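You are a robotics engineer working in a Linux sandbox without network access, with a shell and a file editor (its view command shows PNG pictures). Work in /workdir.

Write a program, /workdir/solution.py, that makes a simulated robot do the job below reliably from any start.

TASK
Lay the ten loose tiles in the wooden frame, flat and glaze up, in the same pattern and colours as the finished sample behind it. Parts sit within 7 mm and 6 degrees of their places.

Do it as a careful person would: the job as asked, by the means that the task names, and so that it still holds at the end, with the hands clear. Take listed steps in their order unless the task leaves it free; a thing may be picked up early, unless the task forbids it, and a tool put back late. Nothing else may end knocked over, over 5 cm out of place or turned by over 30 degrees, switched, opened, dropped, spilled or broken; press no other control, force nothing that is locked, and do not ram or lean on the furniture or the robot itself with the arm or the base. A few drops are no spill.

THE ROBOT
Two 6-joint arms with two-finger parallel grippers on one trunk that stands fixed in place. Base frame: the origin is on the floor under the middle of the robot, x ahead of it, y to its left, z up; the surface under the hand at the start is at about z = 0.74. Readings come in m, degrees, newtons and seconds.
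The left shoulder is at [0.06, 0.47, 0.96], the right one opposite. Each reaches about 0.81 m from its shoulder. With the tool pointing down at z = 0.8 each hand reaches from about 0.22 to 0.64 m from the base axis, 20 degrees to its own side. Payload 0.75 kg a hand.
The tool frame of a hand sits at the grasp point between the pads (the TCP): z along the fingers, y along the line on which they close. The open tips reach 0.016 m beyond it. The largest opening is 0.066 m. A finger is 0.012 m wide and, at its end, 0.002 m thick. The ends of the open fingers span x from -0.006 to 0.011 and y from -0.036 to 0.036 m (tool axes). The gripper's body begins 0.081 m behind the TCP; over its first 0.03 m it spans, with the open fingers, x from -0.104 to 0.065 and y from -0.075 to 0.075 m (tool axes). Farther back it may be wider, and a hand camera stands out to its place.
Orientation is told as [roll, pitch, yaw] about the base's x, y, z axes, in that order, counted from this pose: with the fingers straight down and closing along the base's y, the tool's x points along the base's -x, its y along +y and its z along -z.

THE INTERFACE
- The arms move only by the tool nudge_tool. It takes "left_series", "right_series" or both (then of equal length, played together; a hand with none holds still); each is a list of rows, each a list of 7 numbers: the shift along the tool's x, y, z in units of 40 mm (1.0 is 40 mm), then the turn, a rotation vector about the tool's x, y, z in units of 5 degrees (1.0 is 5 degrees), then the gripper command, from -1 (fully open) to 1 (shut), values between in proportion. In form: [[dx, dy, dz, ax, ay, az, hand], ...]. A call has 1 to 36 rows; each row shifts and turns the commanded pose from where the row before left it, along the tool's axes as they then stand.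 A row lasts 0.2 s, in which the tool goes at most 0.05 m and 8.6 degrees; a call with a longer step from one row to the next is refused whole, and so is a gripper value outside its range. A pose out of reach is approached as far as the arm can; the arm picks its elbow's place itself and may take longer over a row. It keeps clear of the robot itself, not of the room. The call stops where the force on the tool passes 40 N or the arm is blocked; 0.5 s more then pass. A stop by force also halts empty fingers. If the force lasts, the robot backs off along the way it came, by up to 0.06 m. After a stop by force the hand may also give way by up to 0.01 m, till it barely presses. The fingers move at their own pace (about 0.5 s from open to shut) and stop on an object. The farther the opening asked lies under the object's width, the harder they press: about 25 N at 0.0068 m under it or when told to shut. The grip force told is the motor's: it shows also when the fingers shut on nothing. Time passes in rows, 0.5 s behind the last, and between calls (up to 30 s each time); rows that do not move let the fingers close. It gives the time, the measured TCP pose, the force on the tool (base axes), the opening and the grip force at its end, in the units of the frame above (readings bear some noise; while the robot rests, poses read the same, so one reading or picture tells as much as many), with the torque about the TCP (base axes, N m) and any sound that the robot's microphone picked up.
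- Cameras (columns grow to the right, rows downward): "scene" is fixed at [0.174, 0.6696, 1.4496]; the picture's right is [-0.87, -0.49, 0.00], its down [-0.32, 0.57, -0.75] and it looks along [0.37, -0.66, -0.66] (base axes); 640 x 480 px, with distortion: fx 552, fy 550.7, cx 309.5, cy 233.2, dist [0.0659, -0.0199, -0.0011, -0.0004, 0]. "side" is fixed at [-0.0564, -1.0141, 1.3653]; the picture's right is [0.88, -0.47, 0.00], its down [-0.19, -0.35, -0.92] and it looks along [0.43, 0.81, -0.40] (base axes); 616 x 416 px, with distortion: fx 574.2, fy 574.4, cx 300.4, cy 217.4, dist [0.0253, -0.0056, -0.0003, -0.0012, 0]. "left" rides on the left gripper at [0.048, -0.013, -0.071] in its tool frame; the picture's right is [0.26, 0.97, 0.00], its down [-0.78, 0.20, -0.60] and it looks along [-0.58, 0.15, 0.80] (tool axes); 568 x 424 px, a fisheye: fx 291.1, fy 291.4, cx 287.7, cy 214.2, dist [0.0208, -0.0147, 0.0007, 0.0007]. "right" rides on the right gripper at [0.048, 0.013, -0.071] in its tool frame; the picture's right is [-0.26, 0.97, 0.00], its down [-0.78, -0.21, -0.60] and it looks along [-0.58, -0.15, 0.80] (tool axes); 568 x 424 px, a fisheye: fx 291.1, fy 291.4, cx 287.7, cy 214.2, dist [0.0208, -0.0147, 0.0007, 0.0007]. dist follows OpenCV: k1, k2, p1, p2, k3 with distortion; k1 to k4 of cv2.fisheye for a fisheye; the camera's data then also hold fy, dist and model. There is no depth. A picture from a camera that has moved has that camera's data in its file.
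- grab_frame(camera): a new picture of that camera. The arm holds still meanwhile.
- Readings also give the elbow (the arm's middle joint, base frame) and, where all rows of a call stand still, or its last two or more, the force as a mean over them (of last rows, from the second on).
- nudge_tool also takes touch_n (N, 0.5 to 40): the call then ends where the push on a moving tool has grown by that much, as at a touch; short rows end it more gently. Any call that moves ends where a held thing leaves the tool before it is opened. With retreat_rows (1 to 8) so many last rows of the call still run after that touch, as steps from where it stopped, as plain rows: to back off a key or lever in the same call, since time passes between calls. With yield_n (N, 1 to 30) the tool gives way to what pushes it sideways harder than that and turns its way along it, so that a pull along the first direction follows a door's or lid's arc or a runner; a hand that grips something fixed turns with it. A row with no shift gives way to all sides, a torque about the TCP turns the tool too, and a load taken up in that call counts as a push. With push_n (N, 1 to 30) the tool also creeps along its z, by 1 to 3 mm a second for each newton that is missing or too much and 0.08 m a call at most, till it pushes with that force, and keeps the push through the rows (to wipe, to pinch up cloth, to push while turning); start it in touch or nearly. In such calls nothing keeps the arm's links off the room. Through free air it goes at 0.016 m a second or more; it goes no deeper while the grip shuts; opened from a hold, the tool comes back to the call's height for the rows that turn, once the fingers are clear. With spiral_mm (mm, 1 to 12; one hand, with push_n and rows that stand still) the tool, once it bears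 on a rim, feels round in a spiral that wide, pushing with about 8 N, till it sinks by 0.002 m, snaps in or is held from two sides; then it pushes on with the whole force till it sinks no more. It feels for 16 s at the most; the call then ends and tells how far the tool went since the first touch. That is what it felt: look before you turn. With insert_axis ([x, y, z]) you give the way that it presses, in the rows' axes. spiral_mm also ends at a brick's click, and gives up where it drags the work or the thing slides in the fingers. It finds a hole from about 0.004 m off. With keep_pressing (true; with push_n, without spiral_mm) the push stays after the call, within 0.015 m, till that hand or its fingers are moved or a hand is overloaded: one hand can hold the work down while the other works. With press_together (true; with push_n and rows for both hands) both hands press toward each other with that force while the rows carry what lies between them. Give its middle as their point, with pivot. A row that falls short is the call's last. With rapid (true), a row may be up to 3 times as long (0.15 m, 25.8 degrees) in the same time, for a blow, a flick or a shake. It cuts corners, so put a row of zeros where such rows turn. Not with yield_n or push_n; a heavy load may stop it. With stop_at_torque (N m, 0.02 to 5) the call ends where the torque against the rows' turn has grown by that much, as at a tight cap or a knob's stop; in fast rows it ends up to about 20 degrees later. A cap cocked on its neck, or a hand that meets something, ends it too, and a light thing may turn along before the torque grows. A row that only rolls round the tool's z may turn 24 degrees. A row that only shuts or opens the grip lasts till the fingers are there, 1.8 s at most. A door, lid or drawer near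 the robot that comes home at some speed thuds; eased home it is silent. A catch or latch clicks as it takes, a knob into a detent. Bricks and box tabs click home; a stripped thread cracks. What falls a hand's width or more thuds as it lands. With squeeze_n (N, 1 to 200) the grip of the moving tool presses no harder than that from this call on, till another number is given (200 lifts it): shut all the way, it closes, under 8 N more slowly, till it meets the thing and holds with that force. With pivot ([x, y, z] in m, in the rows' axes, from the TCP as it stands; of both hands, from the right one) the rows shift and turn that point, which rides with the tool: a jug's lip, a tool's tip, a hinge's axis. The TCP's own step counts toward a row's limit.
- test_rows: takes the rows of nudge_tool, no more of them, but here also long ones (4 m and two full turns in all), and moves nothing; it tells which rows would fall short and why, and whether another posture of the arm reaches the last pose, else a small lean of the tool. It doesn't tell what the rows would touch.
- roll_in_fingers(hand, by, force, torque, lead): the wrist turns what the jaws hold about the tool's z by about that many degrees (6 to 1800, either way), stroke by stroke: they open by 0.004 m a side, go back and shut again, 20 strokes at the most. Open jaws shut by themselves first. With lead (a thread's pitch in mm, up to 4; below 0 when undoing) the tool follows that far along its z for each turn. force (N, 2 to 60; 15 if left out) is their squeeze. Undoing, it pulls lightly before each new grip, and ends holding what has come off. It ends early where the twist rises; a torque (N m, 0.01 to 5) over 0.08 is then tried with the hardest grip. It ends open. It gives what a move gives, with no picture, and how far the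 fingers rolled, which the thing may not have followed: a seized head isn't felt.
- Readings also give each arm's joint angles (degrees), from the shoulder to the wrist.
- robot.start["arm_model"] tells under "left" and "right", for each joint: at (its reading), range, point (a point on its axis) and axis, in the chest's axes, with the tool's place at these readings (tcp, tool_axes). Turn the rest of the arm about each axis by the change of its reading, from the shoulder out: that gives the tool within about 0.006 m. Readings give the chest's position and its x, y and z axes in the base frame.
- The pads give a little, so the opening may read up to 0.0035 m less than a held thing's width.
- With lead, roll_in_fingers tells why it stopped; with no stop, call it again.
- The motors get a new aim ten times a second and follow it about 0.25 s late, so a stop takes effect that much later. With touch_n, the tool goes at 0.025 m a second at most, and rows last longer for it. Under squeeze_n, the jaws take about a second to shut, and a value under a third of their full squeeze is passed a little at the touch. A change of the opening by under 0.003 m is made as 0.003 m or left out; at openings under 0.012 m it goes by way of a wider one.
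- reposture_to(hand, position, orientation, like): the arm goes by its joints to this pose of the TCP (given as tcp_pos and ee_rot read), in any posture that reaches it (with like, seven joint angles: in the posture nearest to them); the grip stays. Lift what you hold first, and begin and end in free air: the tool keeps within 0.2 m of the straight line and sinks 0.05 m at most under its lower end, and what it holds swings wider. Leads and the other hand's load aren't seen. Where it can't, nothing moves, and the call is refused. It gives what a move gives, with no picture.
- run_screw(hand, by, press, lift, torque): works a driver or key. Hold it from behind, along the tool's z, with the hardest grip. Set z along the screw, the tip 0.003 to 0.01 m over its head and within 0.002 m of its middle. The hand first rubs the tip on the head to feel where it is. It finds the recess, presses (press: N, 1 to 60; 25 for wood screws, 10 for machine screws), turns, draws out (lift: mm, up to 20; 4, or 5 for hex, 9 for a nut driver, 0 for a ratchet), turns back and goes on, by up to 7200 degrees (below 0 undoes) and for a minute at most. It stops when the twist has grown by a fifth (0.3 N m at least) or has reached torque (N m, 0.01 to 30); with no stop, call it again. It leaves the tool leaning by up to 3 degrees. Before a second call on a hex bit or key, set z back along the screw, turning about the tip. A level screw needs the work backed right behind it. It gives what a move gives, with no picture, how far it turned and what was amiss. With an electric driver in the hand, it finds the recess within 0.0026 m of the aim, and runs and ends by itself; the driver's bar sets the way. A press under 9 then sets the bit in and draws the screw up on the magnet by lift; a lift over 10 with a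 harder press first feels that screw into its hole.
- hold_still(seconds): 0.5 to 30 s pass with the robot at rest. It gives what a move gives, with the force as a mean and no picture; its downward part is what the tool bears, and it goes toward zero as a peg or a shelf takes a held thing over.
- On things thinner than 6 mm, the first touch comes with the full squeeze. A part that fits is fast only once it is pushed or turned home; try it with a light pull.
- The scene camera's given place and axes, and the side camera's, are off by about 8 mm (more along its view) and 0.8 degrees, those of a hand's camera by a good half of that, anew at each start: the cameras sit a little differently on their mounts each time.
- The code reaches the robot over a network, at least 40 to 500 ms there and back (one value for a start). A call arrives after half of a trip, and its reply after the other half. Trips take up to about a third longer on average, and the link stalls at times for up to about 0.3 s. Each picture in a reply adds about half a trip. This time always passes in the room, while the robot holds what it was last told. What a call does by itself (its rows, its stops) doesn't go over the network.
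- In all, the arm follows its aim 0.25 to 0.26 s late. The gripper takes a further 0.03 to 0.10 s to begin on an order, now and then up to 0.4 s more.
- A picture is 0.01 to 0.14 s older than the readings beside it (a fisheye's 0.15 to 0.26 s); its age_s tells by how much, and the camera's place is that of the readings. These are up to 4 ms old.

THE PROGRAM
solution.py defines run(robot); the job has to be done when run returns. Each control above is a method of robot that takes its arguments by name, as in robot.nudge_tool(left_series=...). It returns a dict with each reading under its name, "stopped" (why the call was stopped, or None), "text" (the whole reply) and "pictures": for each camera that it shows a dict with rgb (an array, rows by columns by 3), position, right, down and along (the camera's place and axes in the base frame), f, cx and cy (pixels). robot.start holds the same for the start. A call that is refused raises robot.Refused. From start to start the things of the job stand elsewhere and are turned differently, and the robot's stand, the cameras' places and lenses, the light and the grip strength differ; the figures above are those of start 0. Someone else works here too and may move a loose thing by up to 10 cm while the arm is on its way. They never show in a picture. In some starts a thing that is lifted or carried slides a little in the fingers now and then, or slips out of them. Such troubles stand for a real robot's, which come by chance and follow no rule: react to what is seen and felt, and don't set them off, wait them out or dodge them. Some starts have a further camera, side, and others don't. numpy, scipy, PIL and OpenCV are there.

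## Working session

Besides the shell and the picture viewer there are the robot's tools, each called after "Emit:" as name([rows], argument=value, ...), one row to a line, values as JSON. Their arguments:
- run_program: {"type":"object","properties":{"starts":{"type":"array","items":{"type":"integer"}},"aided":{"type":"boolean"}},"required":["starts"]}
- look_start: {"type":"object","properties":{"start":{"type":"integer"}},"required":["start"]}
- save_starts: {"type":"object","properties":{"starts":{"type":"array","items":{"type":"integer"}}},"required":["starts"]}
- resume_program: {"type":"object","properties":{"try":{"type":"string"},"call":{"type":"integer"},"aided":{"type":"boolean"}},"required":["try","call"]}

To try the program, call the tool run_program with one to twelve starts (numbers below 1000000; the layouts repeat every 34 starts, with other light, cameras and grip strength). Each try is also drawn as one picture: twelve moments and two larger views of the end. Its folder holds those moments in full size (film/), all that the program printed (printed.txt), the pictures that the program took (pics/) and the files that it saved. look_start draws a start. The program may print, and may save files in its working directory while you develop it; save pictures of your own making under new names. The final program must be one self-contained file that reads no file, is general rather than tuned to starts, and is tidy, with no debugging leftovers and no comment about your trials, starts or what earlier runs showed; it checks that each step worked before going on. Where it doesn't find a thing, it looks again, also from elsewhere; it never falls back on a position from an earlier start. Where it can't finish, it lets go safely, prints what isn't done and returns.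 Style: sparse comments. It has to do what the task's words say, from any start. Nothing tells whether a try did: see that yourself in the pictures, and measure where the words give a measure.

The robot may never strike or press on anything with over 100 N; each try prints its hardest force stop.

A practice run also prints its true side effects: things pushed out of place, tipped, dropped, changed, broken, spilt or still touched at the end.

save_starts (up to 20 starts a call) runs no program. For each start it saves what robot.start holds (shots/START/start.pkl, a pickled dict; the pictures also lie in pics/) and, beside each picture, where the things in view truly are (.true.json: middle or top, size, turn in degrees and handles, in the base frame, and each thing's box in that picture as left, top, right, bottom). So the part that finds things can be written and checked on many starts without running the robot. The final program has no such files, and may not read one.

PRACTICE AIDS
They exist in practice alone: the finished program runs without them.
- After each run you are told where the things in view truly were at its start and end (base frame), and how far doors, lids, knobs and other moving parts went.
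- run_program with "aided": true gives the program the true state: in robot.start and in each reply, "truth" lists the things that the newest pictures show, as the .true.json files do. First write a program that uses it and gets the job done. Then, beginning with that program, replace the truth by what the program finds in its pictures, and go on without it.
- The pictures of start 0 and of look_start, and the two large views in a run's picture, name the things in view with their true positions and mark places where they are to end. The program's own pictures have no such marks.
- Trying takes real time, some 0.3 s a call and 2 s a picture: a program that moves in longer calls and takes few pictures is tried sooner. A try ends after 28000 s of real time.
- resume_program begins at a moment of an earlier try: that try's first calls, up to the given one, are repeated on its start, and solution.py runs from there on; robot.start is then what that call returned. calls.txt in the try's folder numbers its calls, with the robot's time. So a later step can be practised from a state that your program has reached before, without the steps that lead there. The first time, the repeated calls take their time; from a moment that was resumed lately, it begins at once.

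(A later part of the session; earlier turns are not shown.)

```bash
cd /workdir; for s in 14 5; do echo "=== $s"; grep -v "  look\|  landing" runs/015_start$s/log.txt | cut -c1-170 | tail -n +121; done
```

```text
=== 14
[614 737s] PICK left B1#4(-50.1,242.3,-7.0 y2.8 t0.0 fit0.62/10) true+(1.3,-1.4,0.0 y0.2 t0) az-86 lean41 cost 0.39 pt [0.0, 0.0, 0.0] open 66.0
[623 751s] SET the blue tile at row 4, column 3 slot [-78.0, -26.0, 5.0] hold [-0.94, -0.2, 0.03] gap 48.7
[632 761s] UPSET the tile is not over its place
[632 761s]   misfit [7.41, 1.28]
[632 761s] RECOVER
[634 762s] SET the blue tile at row 4, column 3 slot [-78.0, -26.0, 5.0] hold [1.66, 0.14, 3.18] gap 48.7
[636 766s] UPSET the tile is not over its place
[636 766s]   misfit [200.3, 0.6]
[636 766s] RECOVER
[638 768s] SET the blue tile at row 4, column 3 slot [-78.0, -26.0, 5.0] hold [3.05, -0.1, 4.96] gap 48.7
[648 778s] UPSET the arm fell short
[648 778s]   misfit [15.11, 0.23]
[648 778s] RECOVER
[651 780s] SET the blue tile at row 4, column 3 slot [-78.0, -26.0, 5.0] hold [3.2, -0.15, 4.81] gap 48.7
[665 792s]   misfit [1.86, 0.04]
[665 792s] PICK right W2#0(-92.7,-221.6,-7.0 y64.5 t0.0 fit0.74/19) true+(-0.2,1.2,0.0 y-0.5 t0) az65 lean29 cost 0.12 pt [0.0, 0.0, 0.0] open 66.0
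[676 812s] SET the white tile at row 3, column 4 slot [-52.0, -78.0, 5.0] hold [-0.74, -0.53, -0.03] gap 49.3
[691 828s]   misfit [0.39, 0.22]
[691 828s] SEARCH G2#5(-22.0,4.8,5.0 y90.2 t0.0 fit0.38/18)LOST true+(-1.0,-2.4,0.0 y0.8 t0)
[696 844s]   -> G2#5(-23.3,2.9,5.0 y91.5 t0.0 fit0.38/18) true+(0.3,-0.5,0.0 y-0.5 t0)
[701 858s] INSPECTED 
   [1.2 0.2] Y1#6(76.8,78.4,5.0 y90.2 t0.0 fit0.53/10) true+(0.5,-0.7,0.0 y-0.2 t0) 
   [1.7 0.2] W2#3(1.1,79.3,5.0 y-180.2 t0.0 fit0.60/10) true+(0.2,-1.3,0.0 y0.2 t0) 
   [2.6 0.5] W2#1(53.5,28.1,5.0 y-180.5 t0.0 fit0.89/9) true+(-1.0,-0.0,0.0 y0.5 t0) 
   [4.5 0. ] B1#2(79.8,-21.9,5.0 y-0.0 t0.0 fit0.74/13) true+(-1.1,-0.5,0.0 y0.0 t0) 
   [0.9 1.6] Y1#9(78.8,-78.2,5.0 y88.4 t0.0 fit0.61/16) true+(-1.2,-0.1,0.0 y0.6 t0) 
   [3.1 0.7] G2#8(29.0,-53.0,5.0 y89.3 t0.0 fit0.59/22) true+(-0.9,0.5,0.0 y-0.3 t0) 
   [3.4 2.2] G2#5(-23.4,-0.4,7.2 y92.2 t2.9 PROP fit0.78/18) true+(0.5,2.8,-2.2 y-1.2 t0) 
   [1.2 0.8] G2#7(-77.3,52.9,5.0 y90.8 t0.0 fit0.72/17) true+(0.2,-0.6,0.0 y-0.8 t0) 
   [0.5 0.1] B1#4(-78.2,-25.6,5.0 y0.1 t0.0 fit0.69/8) true+(-0.3,0.9,0.0 y-0.1 t0) 
   [1.  0.1] W2#0(-51.5,-78.9,5.0 y-0.1 t0.0 fit0.99/10) true+(-0.8,0.8,0.0 y0.1 t0)
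[701 858s] PUSH left G2#5(-23.4,-0.4,7.2 y92.2 t2.9 PROP fit0.78/18) true+(0.5,2.8,-2.2 y-1.2 t0) az-37 lean47 cost 1.55 dir-87 len5.0 at [50.9, -0.1, 2.4]
[704 870s] UPSET the tile lies otherwise than thought
[704 870s] RECOVER
[711 887s] INSPECTED 
   [1.4 0.1] Y1#6(76.9,78.9,5.0 y90.1 t0.0 fit0.52/10) true+(0.5,-1.2,0.0 y-0.1 t0) 
   [1.9 0.2] W2#3(0.9,79.6,5.0 y-180.2 t0.0 fit0.64/11) true+(0.4,-1.6,0.0 y0.2 t0) 
   [2.8 0.4] W2#1(53.5,28.4,5.0 y-180.4 t0.0 fit0.86/13) true+(-1.0,-0.3,0.0 y0.4 t0) 
   [4.7 0.3] B1#2(79.6,-21.6,5.0 y0.3 t0.0 fit0.76/14) true+(-1.0,-0.8,0.0 y-0.3 t0) 
   [0.8 1.2] Y1#9(78.8,-78.1,5.0 y88.8 t0.0 fit0.59/15) true+(-1.2,-0.3,0.0 y0.2 t0) 
   [2.8 0.6] G2#8(28.8,-52.7,5.0 y89.4 t0.0 fit0.62/21) true+(-0.7,0.2,0.0 y-0.4 t0) 
   [4.6 1.3] G2#5(-22.5,2.9,5.0 y91.3 t0.0 fit0.62/25) true+(-0.5,-0.5,0.0 y-0.3 t0) 
   [1.5 0.7] G2#7(-77.2,53.3,5.0 y90.7 t0.0 fit0.71/17) true+(0.1,-0.9,0.0 y-0.7 t0) 
   [0.9 0.4] B1#4(-78.3,-25.2,5.0 y0.4 t0.0 fit0.68/10) true+(-0.1,0.6,0.0 y-0.4 t0) 
   [0.5 0.2] W2#0(-51.8,-78.4,5.0 y-0.2 t0.0 fit0.99/10) true+(-0.6,0.3,0.0 y0.2 t0)
[712 893s] END cpu 36.97
=== 5
[507 871s] RECOVER
[510 874s] SET the blue tile at row 4, column 3 slot [-78.0, -26.0, 5.0] hold [-0.95, 0.75, 0.7] gap 48.8
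[534 904s]   misfit [3.5, 0.05]
[534 904s] PICK left G2#4(-79.2,234.5,-7.0 y92.1 t0.0 fit0.00/0) true+(-0.8,0.5,0.0 y0.9 t0) az-88 lean29 cost 0.01 pt [0.0, 0.0, 0.0] open 66.0
[544 921s] SET the green tile at row 4, column 1 slot [-78.0, 52.0, 5.0] hold [-1.15, 0.55, -0.57] gap 49.5
[562 946s]   misfit [1.64, 0.15]
[567 962s] INSPECTED 
   [1.7 0. ] Y1#9(79.0,-76.6,5.0 y90.0 t0.0 fit0.82/12) true+(-0.0,-0.4,0.0 y-0.0 t0) 
   [1.4 0. ] B1#1(79.2,-26.7,5.0 y90.0 t0.0 fit0.82/12) true+(-0.2,-0.3,0.0 y0.0 t0) 
   [3.1 0.1] G2#3(29.0,-52.6,5.0 y89.9 t0.0 fit0.68/15) true+(-0.0,0.6,0.0 y0.1 t0) 
   [2.7 0.2] W2#7(53.3,23.7,5.0 y-0.2 t0.0 fit0.87/14) true+(-0.3,-0.7,0.0 y0.2 t0) 
   [0.7 0.1] Y1#6(78.0,78.7,5.0 y-0.1 t0.0 fit0.66/11) true+(1.0,-0.7,0.0 y0.1 t0) 
   [0.8 0. ] W2#8(-52.1,-78.8,5.0 y180.0 t0.0 fit1.00/11) true+(0.1,-0.2,0.0 y0.0 t0) 
   [3.9 1.5] G2#0(-22.6,-2.0,5.0 y91.5 t0.0 fit0.68/18) true+(-0.4,-1.0,0.0 y0.5 t0) 
   [2.5 0.1] W2#5(2.5,77.8,5.0 y179.9 t0.0 fit0.65/18) true+(0.5,-0.8,0.0 y0.1 t0) 
   [2.7 0.3] B1#2(-79.1,-28.5,5.0 y-0.3 t0.0 fit0.65/3) true+(1.1,-0.5,0.0 y0.3 t0) 
   [1.4 0.3] G2#4(-76.7,52.3,5.0 y90.3 t0.0 fit0.75/16) true+(0.7,-1.3,0.0 y-0.3 t0)
[568 969s] END cpu 35.1
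```

```bash
cd /workdir/dev; cat p1_base.py p2_vision.py p3_arm.py
```

```text
import collections
import functools
import itertools

import cv2
import numpy as np
from scipy.optimize import linear_sum_assignment
from scipy.spatial.transform import Rotation

DEG = np.pi / 180
UP, LEVEL = np.array([0.0, 0.0, 1.0]), np.array([1.0, 1.0, 0.0])
CORNERS = np.array(list(itertools.product((-1, 1), repeat=3)))

# The kit, in metres.
TABLE_Z, BOARD_Z, FLOOR_Z, RAIL_Z = 0.740, 0.752, 0.764, 0.771
BOARD_HALF = np.array([0.16, 0.44, 0.006])
FRAME_OUT, FRAME_IN = 0.122, 0.1043
TILES, CELLS, PITCH, WIDTH, THICK = 10, 4, 0.052, 0.050, 0.010
COLOURS = ("white", "yellow", "green", "blue")
PAINT = {  # top face, side face
    "wood": [(190, 163, 122), (130, 105, 75)],
    "rail": [(135, 78, 45), (80, 45, 25)],
    "floor": [(145, 143, 138), (100, 98, 95)],
    "white": [(232, 232, 229), (182, 180, 176)],
    "yellow": [(215, 172, 55), (170, 128, 42)],
    "green": [(88, 135, 98), (52, 80, 57)],
    "blue": [(48, 80, 140), (33, 46, 82)],
}
GLAZES = np.array([[0.16, 0.68], [-0.22, 0.04], [-0.30, -0.48]])  # chroma of the colours after white
WOOD = np.array([0.115, 0.22])
SAMPLE_SLOPE, SAMPLE_Z = 60 * DEG, 0.862
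TIGHT, LOOSE = (0.0048, 3 * DEG), (0.006, 4.8 * DEG)  # a tile is laid within the first, and left alone within the second

# The hand, in its tool frame. TIP lies between the fingers' lowest corners when the tool leans.
TIP = np.array([0.0098, 0.0, 0.0157])
TOOL_DOWN = np.diag([-1.0, 1.0, -1.0])
OPEN, RELEASE = 0.066, 0.058
CARRY_Z = 0.803


class Upset(Exception):
    """A step did not go as planned; the job looks again and plans anew."""


class Stuck(Exception):
    """The job cannot be finished."""


def turn(v):
    return cv2.Rodrigues(np.asarray(v, float))[0]


def turn_of(R):
    return Rotation.from_matrix(R).as_rotvec()


def about_z(a):
    return Rotation.from_rotvec(np.multiply.outer(a, UP)).as_matrix() if np.ndim(a) else turn([0, 0, a])


def heading(a):
    return np.array([np.cos(a), np.sin(a), 0.0])


def bearing(v):
    return np.arctan2(v[1], v[0])


def wrap(a, period=2 * np.pi):
    return (a + period / 2) % period - period / 2


def leaning(azimuth, lean):
    """Tool axes with the fingers leaning out toward azimuth and closing on a level line."""
    return about_z(azimuth) @ turn([0, -lean, 0]) @ TOOL_DOWN


def flat_root(shift, spin):
    """Root of the pose covariance of a thing that lies flat."""
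    return np.eye(6)[:, [0, 1, 5]] * [shift, shift, spin]


def full_root(shift, spin):
    return np.diag([shift] * 3 + [spin] * 3)


@functools.cache
def hand_points(opening, pitch=0.0015):
    """Points on the fingers and on the gripper's body, in tool axes from TIP."""
    fingers = [(x, side * (opening / 2 + y), 0.016 - back)
               for back in np.r_[0:0.015:pitch, 0.015:0.06:4 * pitch] for side in (1, -1)
               for x in (-0.1 * back, 0.0105 + 0.29 * back) for y in (0, 0.0015 + 0.23 * back)]
    ends = [(x, side * (opening / 2 + 0.0015), 0.016) for x in np.arange(pitch / 2, 0.01, pitch / 2) for side in (1, -1)]
    body = [(x, y, -0.081) for x in (-0.104, 0.065) for y in np.linspace(-0.075, 0.075, 7)]
    return np.array(fingers + ends + body) - TIP


def gaps(points, boxes):
    """For each box (middle, axes, half sizes), how far each point stays beside or above it."""
    out = np.ones((len(boxes), *points.shape[:-1]))
    for i, (p, R, half) in enumerate(boxes):
        x, y, z = np.moveaxis((points - p) @ R, -1, 0)
        out[i] = np.maximum(np.maximum(np.abs(x) - half[0], np.abs(y) - half[1]), z - half[2])
    return out


def clearance(points, boxes):
    """The least gap of each set of points to the boxes."""
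    return gaps(points, boxes).min(axis=(0, -1), initial=1)


class Body:
    """A rigid thing made of boxes, each (middle, half sizes, paint) in the thing's own axes."""

    def __init__(self, p, yaw, parts):
        self.p, self.R, self.parts = np.array(p, float), about_z(yaw), parts
        self.carrier, self.fit, self.shown, self.missed = None, 0.0, 0, 0
        self.found = self.flat = True

    @property
    def yaw(self):
        return bearing(self.R[:, 0])

    @property
    def tilt(self):
        return np.arccos(min(self.R[2, 2], 1))

    def local(self, points):
        return (points - self.p) @ self.R

    def place(self, points):
        return self.p + points @ self.R.T

    def boxes(self):
        return [(self.place(middle), self.R, half) for middle, half, _ in self.parts]


class Tile(Body):
    def __init__(self, p, yaw, colour, cells):
        self.cells, self.hues = cells, np.zeros(len(COLOURS))
        self.half = np.array([WIDTH + (cells - 1) * PITCH, WIDTH, THICK]) / 2
        super().__init__(p, yaw, [(np.zeros(3), self.half, colour)])
        self.period = cells * np.pi / 2
        self.corners = CORNERS * self.half
        ring = self.corners[[0, 2, 6, 4, 0]] * LEVEL
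        self.rim = np.vstack([np.linspace(a, b, round(np.abs(a - b).max() / 0.005), False) for a, b in zip(ring, ring[1:])])

    @property
    def colour(self):
        return self.parts[0][2]

    def paint(self, hues):
        """Glare only ever pales a glaze, so the strongest hue seen counts."""
        self.hues = np.maximum(self.hues, hues)
        self.parts = [(np.zeros(3), self.half, COLOURS[self.hues.argmax()])]


class Frame(Body):
    def __init__(self, p, yaw):
        backer, rail, band = (FLOOR_Z - BOARD_Z) / 2, (RAIL_Z - FLOOR_Z) / 2, (FRAME_OUT - FRAME_IN) / 2
        parts = [(-UP * backer, np.array([FRAME_OUT, FRAME_OUT, backer]), "floor")]
        for k in range(4):
            half = [FRAME_OUT, band, rail] if k % 2 else [band, FRAME_OUT, rail]
            parts.append((heading(k * np.pi / 2) * (FRAME_IN + band) + UP * rail, np.array(half), "rail"))
        super().__init__([*p[:2], FLOOR_Z], yaw, parts)


class Slot:
    """A tile's place in the pattern, in the frame's axes."""

    def __init__(self, cells, colour):
        self.spots = np.array([divmod(cell, CELLS) for cell in cells])
        self.cells, self.colour = len(cells), colour
        self.middle = np.r_[((CELLS - 1) / 2 - self.spots.mean(0)) * PITCH, THICK / 2]
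        self.half = np.r_[WIDTH + np.ptp(self.spots, axis=0) * PITCH, THICK] / 2
        self.yaw = np.pi / 2 if self.half[1] > self.half[0] else 0.0
        self.tile, self.done, self.tries, self.widened = None, False, 0, 0

    def __str__(self):
        return "the %s tile at row %d, column %d" % (self.colour, *self.spots[0] + 1)

    def borders(self, other, way):
        """Whether the other slot lies right beside this one, that way."""
        return other is not self and any((spot == other.spots).all(1).any() for spot in self.spots - np.round(way[:2]))
TONE = np.array([[0.2, 0.2, 0.2], [0.8, -0.8, 0.0], [0.4, 0.4, -0.8]], np.float32).T


def tone(rgb):
    """Log brightness, red-green and yellow-blue: steps in these ignore gain and colour cast."""
    return np.log(np.asarray(rgb, np.float32) + 14) @ TONE


def sample(image, px, fill=0):
    px = px.astype(np.float32)
    return cv2.remap(image, px[..., 0], px[..., 1], cv2.INTER_LINEAR, borderValue=fill)


class View:
    def __init__(self, pic):
        self.rgb = np.asarray(pic["rgb"], np.float32)
        self.size = np.array(self.rgb.shape[1::-1])
        self.f = np.array([pic["f"], pic.get("fy", pic["f"])], float)
        self.c = np.array([pic["cx"], pic["cy"]], float)
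        self.k = np.r_[np.asarray(pic.get("dist", []), float), np.zeros(5)][:5]
        self.fisheye = pic.get("model") == "fisheye"
        self.p = np.array(pic["position"], float)
        self.R = Rotation.from_matrix(np.array([pic["right"], pic["down"], pic["along"]]).T).as_matrix()
        soft = cv2.GaussianBlur(self.rgb, (0, 0), 1)
        top = soft.max(2)
        level = np.percentile(top, 75)
        robot = ((top < 0.3 * level) & (top - soft.min(2) < 0.09 * level)).astype(np.uint8)
        robot = cv2.morphologyEx(robot, cv2.MORPH_OPEN, np.ones((7, 7), np.uint8))
        self.hidden = cv2.dilate(robot, np.ones((5, 5), np.uint8)).astype(np.float32)

    def pixels(self, points):
        x, y, z = np.moveaxis((points - self.p) @ self.R, -1, 0)
        k = self.k
        if self.fisheye:
            r = np.hypot(x, y) + 1e-12
            a = np.arctan2(r, z)
            s = np.minimum(a * a, 2.2)
            g = a * (1 + s * (k[0] + s * (k[1] + s * (k[2] + s * k[3])))) / r
            return np.stack([x * g, y * g], -1) * self.f + self.c
        z = np.maximum(z, 1e-3)
        x, y = x / z, y / z
        s = np.minimum(x * x + y * y, 1.5)
        g = 1 + s * (k[0] + s * (k[1] + s * k[4]))
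        return np.stack([x * g + 2 * k[2] * x * y + k[3] * (s + 2 * x * x),
                         y * g + 2 * k[3] * x * y + k[2] * (s + 2 * y * y)], -1) * self.f + self.c

    def rays(self, px):
        K = np.array([[self.f[0], 0, self.c[0]], [0, self.f[1], self.c[1]], [0, 0, 1]])
        px = np.asarray(px, float).reshape(-1, 1, 2)
        flat = cv2.fisheye.undistortPoints(px, K, self.k[:4]) if self.fisheye else cv2.undistortPoints(px, K, self.k)
        d = np.c_[flat.reshape(-1, 2), np.ones(len(px))]
        return d / np.linalg.norm(d, axis=1)[:, None] @ self.R.T

    def shows(self, points):
        px = self.pixels(points)
        inside = (px > 3).all(1) & (px < self.size - 4).all(1)
        return inside & (sample(self.hidden, px[None], 1)[0] == 0)


def cast(origin, rays, bodies):
    """Distance, body index, paint and glazing of the face that each ray hits first."""
    reach, who = np.full(len(rays), np.inf), np.full(len(rays), -1)
    paints, glazed = np.tile(np.array(PAINT["wood"][0], float), (len(rays), 1)), np.zeros(len(rays), bool)
    for i, body in enumerate(bodies):
        d = body.R.T @ rays.T
        d[np.abs(d) < 1e-9] = 1e-9
        for middle, half, paint in body.parts:
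            centre, spread = (middle - (origin - body.p) @ body.R)[:, None] / d, half[:, None] / np.abs(d)
            near = centre - spread
            t = near.max(0)
            hit = (t < (centre + spread).min(0)) & (t > 0) & (t < reach)
            top = near[2, hit] == t[hit]
            reach[hit], who[hit], glazed[hit] = t[hit], i, top & (paint in COLOURS)
            paints[hit] = np.where(top[:, None], *PAINT[paint])
    return reach, who, paints, glazed


def outline(body, view, pitch):
    """Points and directions along the edges of a body that face the camera, evenly spaced in the picture."""
    eye = (view.p - body.p) @ body.R
    middles, axes, lengths = [], [], []
    for middle, half, _ in body.parts:
        for axis, signs in itertools.product(range(3), CORNERS[:4, 1:]):
            out = np.insert(signs, axis, 0)
            if ((eye - middle - out * half) * out > 0).any():
                middles.append(middle + out * half)
                axes.append(axis)
                lengths.append(half[axis] - 0.002)
    if not middles:
        return np.zeros((0, 3)), np.zeros((0, 3))
    middles, ways = body.p + np.array(middles) @ body.R.T, body.R.T[axes]
    u = np.linspace(-1, 1, 17) * np.array(lengths)[:, None]
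    px = view.pixels(middles[:, None] + u[..., None] * ways[:, None])
    runs = np.cumsum(np.minimum(np.linalg.norm(np.diff(px, axis=1, prepend=px[:, :1]), axis=2), 100), axis=1)
    counts = (runs[:, -1] / pitch + 0.6).astype(int)
    u = np.concatenate([np.interp((np.arange(n) + 0.5) / max(n, 1) * run[-1], run, v) for n, run, v in zip(counts, runs, u)])
    ways = np.repeat(ways, counts, axis=0)
    return np.repeat(middles, counts, axis=0) + u[:, None] * ways, ways


class Edges:
    """Visible model edges of the chosen bodies, each point with its best matches across the edge."""

    def __init__(self, view, bodies, chosen, reach):
        self.count, self.bodies = 0, bodies
        parts = [outline(body, view, (7 if view.fisheye else 3.5) * (1.5 if reach > 30 else 1)) for body in chosen]
        owner = np.repeat([bodies.index(body) for body in chosen], [len(part[0]) for part in parts])
        if len(owner) < 4:
            return
        points, ways = np.concatenate(parts, axis=1)
        keep = view.shows(points)
        if keep.sum() < 4:
            return
        points, ways, owner = points[keep], ways[keep], owner[keep]
        px, distance = view.pixels(points), np.linalg.norm(points - view.p, axis=1)
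        along = view.pixels(points + ways * 1e-4) - px
        along /= np.linalg.norm(along, axis=1)[:, None] + 1e-12
        normal = along[:, ::-1] * [1, -1]
        rays = np.vstack([view.rays(px - normal * 1.2), view.rays(px + normal * 1.2), (points - view.p) / distance[:, None]])
        depth, who, paints, glazed = (a.reshape(3, len(px), -1) for a in cast(view.p, rays, bodies))
        glared = np.where(glazed, 0.25 * paints + 0.75 * 235, paints)
        steps = np.array([tone(p[1]) - tone(p[0]) for p in (paints, glared)])
        keep = (depth[2, :, 0] > distance - 0.0015) & (who[:2, :, 0] == owner).any(0) & (np.linalg.norm(steps[0], axis=1) > 0.1)
        if keep.sum() < 4:
            return
        self.points, self.ways, self.owner, self.px, self.normal = (a[keep] for a in (points, ways, owner, px, normal))
        self.count = len(self.points)
        self.match(view, along[keep], steps[:, keep], reach)
        self.slope = np.stack([((view.pixels(self.points + d * 1e-5) - self.px) * self.normal).sum(1) * 1e5
                               for d in np.eye(3)], 1)

    def match(self, view, along, steps, reach):
        u = np.arange(-reach - 3, reach + 3.1, 0.5)
        line = self.px[:, None] + u[None, :, None] * self.normal[:, None]
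        profile = sum(sample(view.rgb, line + a * along[:, None]) for a in (-1.5, 0, 1.5)) / 3
        tones = tone(profile)
        sharp = np.linalg.norm(profile[:, 7:-5] - profile[:, 5:-7] + profile[:, 8:-4] - profile[:, 4:-8], axis=2)
        seen = (tones[:, 8:-4] + tones[:, 10:-2] - tones[:, 4:-8] - tones[:, 2:-10]) / 2
        strength = np.linalg.norm(seen, axis=2) + 1e-6
        score = 0.4 * np.clip(strength / 0.1 - 0.2, 0, 1)
        for step, trust in zip(steps, (1, 0.7)):
            size = np.linalg.norm(step, axis=1)[:, None] + 1e-6
            agree = (seen * step[:, None]).sum(2) / (strength * size)
            score = np.maximum(score, trust * np.clip((agree - 0.35) / 0.5, 0, 1)
                               * np.clip(strength / (0.5 * np.maximum(size, 0.2)) - 0.15, 0, 1))
        peak = np.zeros_like(sharp, bool)
        peak[:, 1:-1] = (sharp[:, 1:-1] >= sharp[:, :-2]) & (sharp[:, 1:-1] > sharp[:, 2:])
        score = score * peak * np.clip(sharp / 25, 0, 1) * (sample(view.hidden, line, 1)[:, 6:-6] == 0)
        rows = np.arange(self.count)[:, None]
        best = np.argsort(-score, axis=1)[:, :4]
        i = np.clip(best, 1, sharp.shape[1] - 2)
        a, b, c = sharp[rows, i - 1], sharp[rows, i], sharp[rows, i + 1]
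        self.offset = u[6:-6][i] + 0.5 * np.clip(0.5 * (a - c) / np.minimum(a - 2 * b + c, -1e-6), -1, 1)
        self.score = score[rows, best]

    def settle(self, J, centre, guesses, widths, weight=0.3):
< truncated lines 341-376 >
... reach, tries in levels:
        found = Edges(view, bodies, chosen, reach)
        if not found.count:
            break
        edges, columns = found, []
        for thing, root in free.items():
            rides = np.array([thing in (body, body.carrier) for body in bodies])[edges.owner] - float(thing is view)
            columns.append(np.c_[edges.slope, np.cross(edges.points - thing.p, edges.slope)] @ root * rides[:, None])
        J = np.hstack(columns)
        guesses = rng.normal(size=(tries, len(moved)))
        guesses[0] = 0
        guesses *= min(1.3, 0.45 * reach / (np.sqrt(((guesses @ J.T) ** 2).mean()) + 1e-9))
        step = edges.settle(J, -moved, guesses, np.geomspace(max(reach / 4, 1.3), max(reach / 25, 1.1), 9))
        moved += step
        for thing, root in free.items():
            twist = root @ step[spans[thing]]
            Q, pivot = turn(twist[3:]), thing.p
            for part in [thing] + [body for body in bodies if body.carrier is thing]:
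                part.p, part.R = pivot + Q @ (part.p - pivot) + twist[:3], Q @ part.R
    if edges:
        spread = np.linalg.inv(edges.info)
        edges.moved = {thing: moved[span] for thing, span in spans.items()}
        edges.narrow = {thing: np.linalg.cholesky(spread[span, span]) for thing, span in spans.items()}
    return edges
class Friction:
    """Per joint, the reading minus the command: a usual part, a part of this posture, and one by direction."""

    DRIFT = np.array([0.05, 0.2, 0.2, 0.1, 0.1, 0.1]) * DEG
    NOISE = np.array([0.03, 0.05, 0.08, 0.45, 0.45, 0.45]) * DEG

    def __init__(self):
        self.parts = np.array([[0, 0.45, 0, 0, 0, 0], np.zeros(6), [-0.1, -0.75, -0.25, -0.1, -0.1, -0.1]]).T * DEG
        doubt = np.array([[0.05, 0.3, 0.2, 0.1, 0.1, 0.1], self.DRIFT / DEG, [0.05, 0.3, 0.15, 0.1, 0.1, 0.1]]).T * DEG
        self.doubt = doubt[:, :, None] ** 2 * np.eye(3)

    def lag(self, way, load):
        return (self.terms(way, load) * self.parts).sum(1)

    @staticmethod
    def terms(way, load):
        scale = np.array([1, load, 1, 1, 1, 1])
        return np.c_[scale, np.ones(6), way * scale]

    def travel(self, angle):
        keep = np.exp(-(angle + 0.3 * DEG) / (15 * DEG))
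        self.parts[:, 1] *= keep
        self.doubt = self.doubt * np.outer([1, keep, 1], [1, keep, 1])
        self.doubt[:, 1, 1] += (1 - keep ** 2) * self.DRIFT ** 2

    def learn(self, way, load, lag, moved):
        h = self.terms(way, load)
        pull = (self.doubt @ h[..., None])[..., 0]
        gain = pull / ((pull * h).sum(1) + self.NOISE ** 2)[:, None] * moved[:, None]
        self.parts += gain * np.clip(lag - self.lag(way, load), -DEG, DEG)[:, None]
        self.doubt -= gain[:, :, None] * pull[:, None]


class Arm:
    """One arm: its joint model, what the pictures have shown about that model's errors, and its moves."""

    # Joint offsets, camera mount shift and turn, shift of the arm's base.
    DOUBT = np.r_[np.array([1.5, 1, 1, 4, 2, 4]) * DEG, [0.005] * 3, [0.5 * DEG] * 3, 0.014, 0.014, 0.004]
    PLAY = np.r_[np.array([0.06, 0.06, 0.06, 0.15, 0.15, 0.15]) * DEG, np.zeros(9)]
    MARGIN = np.array([5, 0.7, 14, 5, 5, 5]) * DEG

    def __init__(self, robot, name):
        self.robot, self.name = robot, name
        model = robot.start["arm_model"][name]
        self.joints = [i for i, (low, high) in enumerate(model["range"]) if high > low]
        axes, chest = np.array(robot.start["chest axes"]).T, np.array(robot.start["chest position"])
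        self.zero = np.array(model["at"])[self.joints] * DEG
        self.low, self.high = np.array(model["range"])[self.joints].T * DEG + [self.MARGIN, -self.MARGIN]
        self.pivots = np.array(model["point"])[self.joints] @ axes.T + chest
        self.axes = np.array(model["axis"])[self.joints] @ axes.T
        self.axes /= np.linalg.norm(self.axes, axis=1)[:, None]
        self.home = (axes @ model["tcp"] + chest, Rotation.from_matrix(axes @ np.array(model["tool_axes"]).T).as_matrix())
        self.shoulder = self.pivots[1]
        self.side = np.sign(self.shoulder[1])
        self.hand = np.linalg.norm(self.home[0] - self.pivots[4])
        self.upper, self.fore = np.linalg.norm(np.diff(self.pivots[[1, 2, 4]], axis=0), axis=1)
        elbow = self.forward(self.high)[3][2] - self.shoulder
        self.droop = np.arccos(elbow[2] / self.upper)
        self.error, self.doubt = np.zeros(15), np.diag(self.DOUBT ** 2)
        self.friction, self.grip, self.way, self.adrift = Friction(), OPEN, np.ones(6), False
        self.read(robot.start)
        self.command, self.aim = self.q, self.forward(self.q)[:2]
        view = View(robot.start["pictures"][name])
        self.mount = (self.aim[1].T @ (view.p - self.aim[0]), self.aim[1].T @ view.R)

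    def forward(self, q):
        R, t, axes, pivots = np.eye(3), np.zeros(3), [], []
        for axis, pivot, angle in zip(self.axes, self.pivots, q - self.zero):
            axes.append(R @ axis)
            pivots.append(R @ pivot + t)
            Q = turn(axis * angle)
            t, R = t + R @ (pivot - Q @ pivot), R @ Q
        return R @ self.home[0] + t, R @ self.home[1], np.array(axes), np.array(pivots)

    def pose(self, q=None, error=None):
        """True place of TIP, true tool axes, and their Jacobian."""
        error = self.error if error is None else error
        p, R, axes, pivots = self.forward((self.q if q is None else q) + error[:6])
        p = p + R @ TIP
        return p + error[12:], R, np.vstack([np.cross(axes, p - pivots).T, axes.T])

    @property
    def tip(self):
        return self.pose()[0]

    def camera(self, error=None):
        error = self.error if error is None else error
        p, R, _ = self.pose(error=error)
        return p + R @ (self.mount[0] + error[6:9] - TIP), R @ turn(error[9:12]) @ self.mount[1]

    def camera_slope(self):
        p, R = self.camera()
        moved = [self.camera(self.error + 1e-5 * d) for d in np.eye(15)]
        return np.array([np.r_[a - p, turn_of(B @ R.T)] for a, B in moved]).T * 1e5

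    def sight(self, view):
        """Put a view at the camera's modelled pose; gives the root of that pose's covariance."""
        view.p, view.R = self.camera()
        return np.c_[self.camera_slope() @ np.linalg.cholesky(self.doubt), full_root(0.0003, 0.08 * DEG)]

    def learn(self, moved, narrow=None):
        """Take over how far a picture moved the view that sight gave."""
        root = np.linalg.cholesky(self.doubt)
        self.error = self.error + root @ moved[:15]
        if narrow is not None:
            self.doubt = root @ narrow[:15] @ narrow[:15].T @ root.T

    def learn_tip(self, seen):
        """Fit the camera's mount to where it sees TIP, given in the camera's axes."""
        arm = turn(self.error[9:12]) @ self.mount[1] @ seen
        slope = np.c_[np.zeros((3, 6)), np.eye(3), np.cross(np.eye(3), arm).T, np.zeros((3, 3))]
        gain = self.doubt @ slope.T @ np.linalg.inv(slope @ self.doubt @ slope.T + np.eye(3) * 0.0004 ** 2)
        self.error = self.error + gain @ (TIP - self.mount[0] - self.error[6:9] - arm)
        self.doubt = self.doubt - gain @ slope @ self.doubt

    def read(self, state):
        """Take the joint readings, refined by the TCP's, which are rounded apart from them."""
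        self.state, self.gap = state, state[self.name + "_finger_gap"]
        q = np.array(state[self.name + "_joint angles"])[self.joints] * DEG
        R = Rotation.from_euler("xyz", state[self.name + "_ee_rot"], degrees=True).as_matrix() @ TOOL_DOWN
        p, Q, axes, pivots = self.forward(q)
        J = np.vstack([6 * np.cross(axes, p - pivots).T, axes.T])
        miss = np.r_[6 * (state[self.name + "_tcp_pos"] - p), turn_of(R @ Q.T)]
        self.q = q + np.linalg.solve(J.T @ J + np.eye(6), J.T @ miss)

    def spare(self, tip, R):
        """How much reach is left at this pose; low down, the shoulder's limit cuts it short."""
        wrist = tip - self.error[12:] - R @ (TIP + UP * self.hand) - self.shoulder
        out, up = np.linalg.norm(wrist[..., :2], axis=-1), wrist[..., 2]
        tilt = np.minimum(np.arctan2(out, up), self.droop + self.error[1])
        return self.fore - np.hypot(out - self.upper * np.sin(tilt), up - self.upper * np.cos(tilt))

    def approach(self, tip, R, q, free):
        """Set the free joints, within their limits, for the tip's place first and the tool's turn second."""
        weight = np.array([1.0] * 3 + [0.02 if len(free) > 3 else 0] * 3)
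        for _ in range(40):
            p, Q, J = self.pose(q)
            miss, joints = np.r_[tip - p, turn_of(R @ Q.T)] * weight, free
            for _ in range(2):
                A, step = J[:, joints] * weight[:, None], np.zeros(6)
                step[joints] = np.linalg.solve(A.T @ A + 1e-8 * np.eye(len(joints)), A.T @ miss)
                joints = [j for j in joints if not (q[j] <= self.low[j] and step[j] < 0 or q[j] >= self.high[j] and step[j] > 0)]
            q = np.clip(q + step * min(1, 0.4 / (np.abs(step).max() + 1e-12)), self.low, self.high)
            if np.abs(step).max() < 1e-4:
                break
        return q

    def postures(self, tip, R):
        """The joint readings, for either bend of the wrist, that truly give this pose."""
        wrist = tip - R @ (TIP + UP * self.hand) - self.shoulder - self.error[12:]
        q = np.array([-self.side * bearing(wrist), 35 * DEG, 80 * DEG, 0, 0, 0]) - self.error[:6]
        for _ in range(12):
            _, _, axes, pivots = self.forward(q + self.error[:6])
            J = np.cross(axes[:3], pivots[4] - pivots[:3]).T
            step = np.linalg.solve(J.T @ J + 1e-7 * np.eye(3), J.T @ (wrist + self.shoulder - pivots[4]))
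            q[:3] += step * min(1, 0.5 / (np.abs(step).max() + 1e-12))
            q[2] = max(q[2], self.low[2])
        _, Q, axes, _ = self.forward(q + self.error[:6])
        side = np.cross(axes[3], axes[4])
        basis = np.array([axes[3], axes[4], side]).T
        M = basis.T @ R @ Q.T @ basis
        found = []
        for sign in (1, -1):
            bend = [np.arctan2(sign * M[1, 0], -sign * M[2, 0]), sign * np.arccos(np.clip(M[0, 0], -1, 1)),
                    np.arctan2(sign * M[0, 1], sign * M[0, 2])]
            goal = self.approach(tip, R, wrap(q + np.r_[0, 0, 0, bend]), list(range(6)))
            p, Q1, _ = self.pose(goal)
            if np.linalg.norm(p - tip) < 0.001 and np.linalg.norm(turn_of(Q1 @ R.T)) < 2 * DEG:
                found.append(goal)
        return found

    def route(self, tip, R, start, step=0.025):
        """Joint targets that take the tip along a straight line while the tool turns as evenly as it can to R."""
        p, R0, _ = self.pose(start)
        swing, options = turn_of(R @ R0.T), []
        for goal in self.postures(tip, R):
            n = int(max(np.linalg.norm(tip - p) / step, np.abs(goal - start).max() / (8 * DEG))) + 1
            path, q, worst = [], start, 0
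            for s in np.arange(1, n) / n:
                Q = turn(swing * s) @ R0
                q = self.approach(p + (tip - p) * s, Q, np.r_[q[:3], start[3] + (goal[3] - start[3]) * s, q[4:]], [0, 1, 2, 4, 5])
                worst = max(worst, np.linalg.norm(turn_of(self.pose(q)[1] @ Q.T)))
                path.append(q)
            if np.abs(q - goal).max() > 40 * DEG:
                path = [self.approach(p + (tip - p) * s, R, start + (goal - start) * s, [0, 1, 2]) for s in np.arange(1, n) / n]
                worst += 60 * DEG
            options.append((worst + 0.03 * np.abs(goal - start).max() + 0.3 * max(abs(goal[3]) - 100 * DEG, 0), path + [goal]))
        if not options:
            raise Upset("out of reach")
        return min(options, key=lambda option: option[0])[1]

    def line(self, tip, step=0.006):
        """Joint targets for a short straight move with the wrist at rest, as its joints stick and slip."""
        p, R, _ = self.pose()
        n = int(np.linalg.norm(tip - p) / step) + 1
        return [self.approach(p + (tip - p) * k / n, R, self.q, [0, 1, 2]) for k in range(1, n + 1)]

    def send(self, commands):
        """Play joint commands as rows of tool steps, splitting any that are too long."""
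        squeeze = float(np.clip(1 - 2 * self.grip / OPEN, -1, 1))
        rows, aims = [], []
        for command in commands:
            (p, R), (p1, R1) = self.aim, self.forward(command)[:2]
            spin = turn_of(R.T @ R1)
            n = int(max(np.linalg.norm(p1 - p) / 0.045, np.linalg.norm(spin) / (8 * DEG))) + 1
            for k in range(1, n + 1):
                rows.append([*map(float, np.r_[R.T @ (p1 - p) / 0.04, spin / (5 * DEG)] / n), squeeze])
                R = R @ turn(spin / n)
                aims.append((p + (p1 - p) * k / n, R))
            self.command, self.aim = command, (p1, R1)
        for first in range(0, len(rows), 36):
            self.read(self.robot.nudge_tool(**{self.name + "_series": rows[first:first + 36]}))
            (p, R), (p1, R1) = self.forward(self.q)[:2], aims[first:first + 36][-1]
            if self.state["stopped"] or np.linalg.norm(p1 - p) > 0.028 or np.linalg.norm(turn_of(R.T @ R1)) > 7 * DEG:
                self.command, self.aim, self.adrift = self.q, (p, R), True
                raise Upset(self.state["stopped"] or "the arm fell short")

    def anchor(self):
        """After a stop the commanded pose is unknown; a move to the present pose makes it known again."""
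        pose = [self.state[self.name + key] for key in ("_tcp_pos", "_ee_rot", "_joint angles")]
        self.adrift = False
        self.read(self.robot.reposture_to(hand=self.name, position=pose[0], orientation=pose[1], like=pose[2]))
        self.command, self.aim = self.q, self.forward(self.q)[:2]

    def load(self, q):
        return np.linalg.norm((self.forward(q)[3][4] - self.shoulder)[:2]) / 0.55

    def follow(self, path, free=True):
        """Run through joint targets, leading each joint by its friction, and learn that friction in free air."""
        travel = np.abs(path - self.q).max(0)
        self.friction.travel(travel[:3].max())
        self.doubt = self.doubt + np.diag(self.PLAY ** 2) * min(1, 0.1 + travel.max() / (20 * DEG))
        commands, before, lag, moved = [], self.q, self.q - self.command, np.zeros(6, bool)
        goes_on = travel < (0 if free else 1.5 * DEG)
        for q in path:
            moves = np.abs(q - before) > 0.03 * DEG
            goes_on &= ~moves | (np.sign(q - before) == self.way)
            self.way, moved = np.where(moves, np.sign(q - before), self.way), moved | moves
            lag = np.where(moves & ~goes_on, self.friction.lag(self.way, self.load(q)), lag)
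            commands.append(q - lag)
            before = np.where(moves, q, before)
        self.send(commands + commands[-1:])
        if free:
            self.friction.learn(self.way, self.load(self.q), self.q - self.command, moved)

    def fingers(self, opening):
        self.grip = opening
        self.send([self.command])
```

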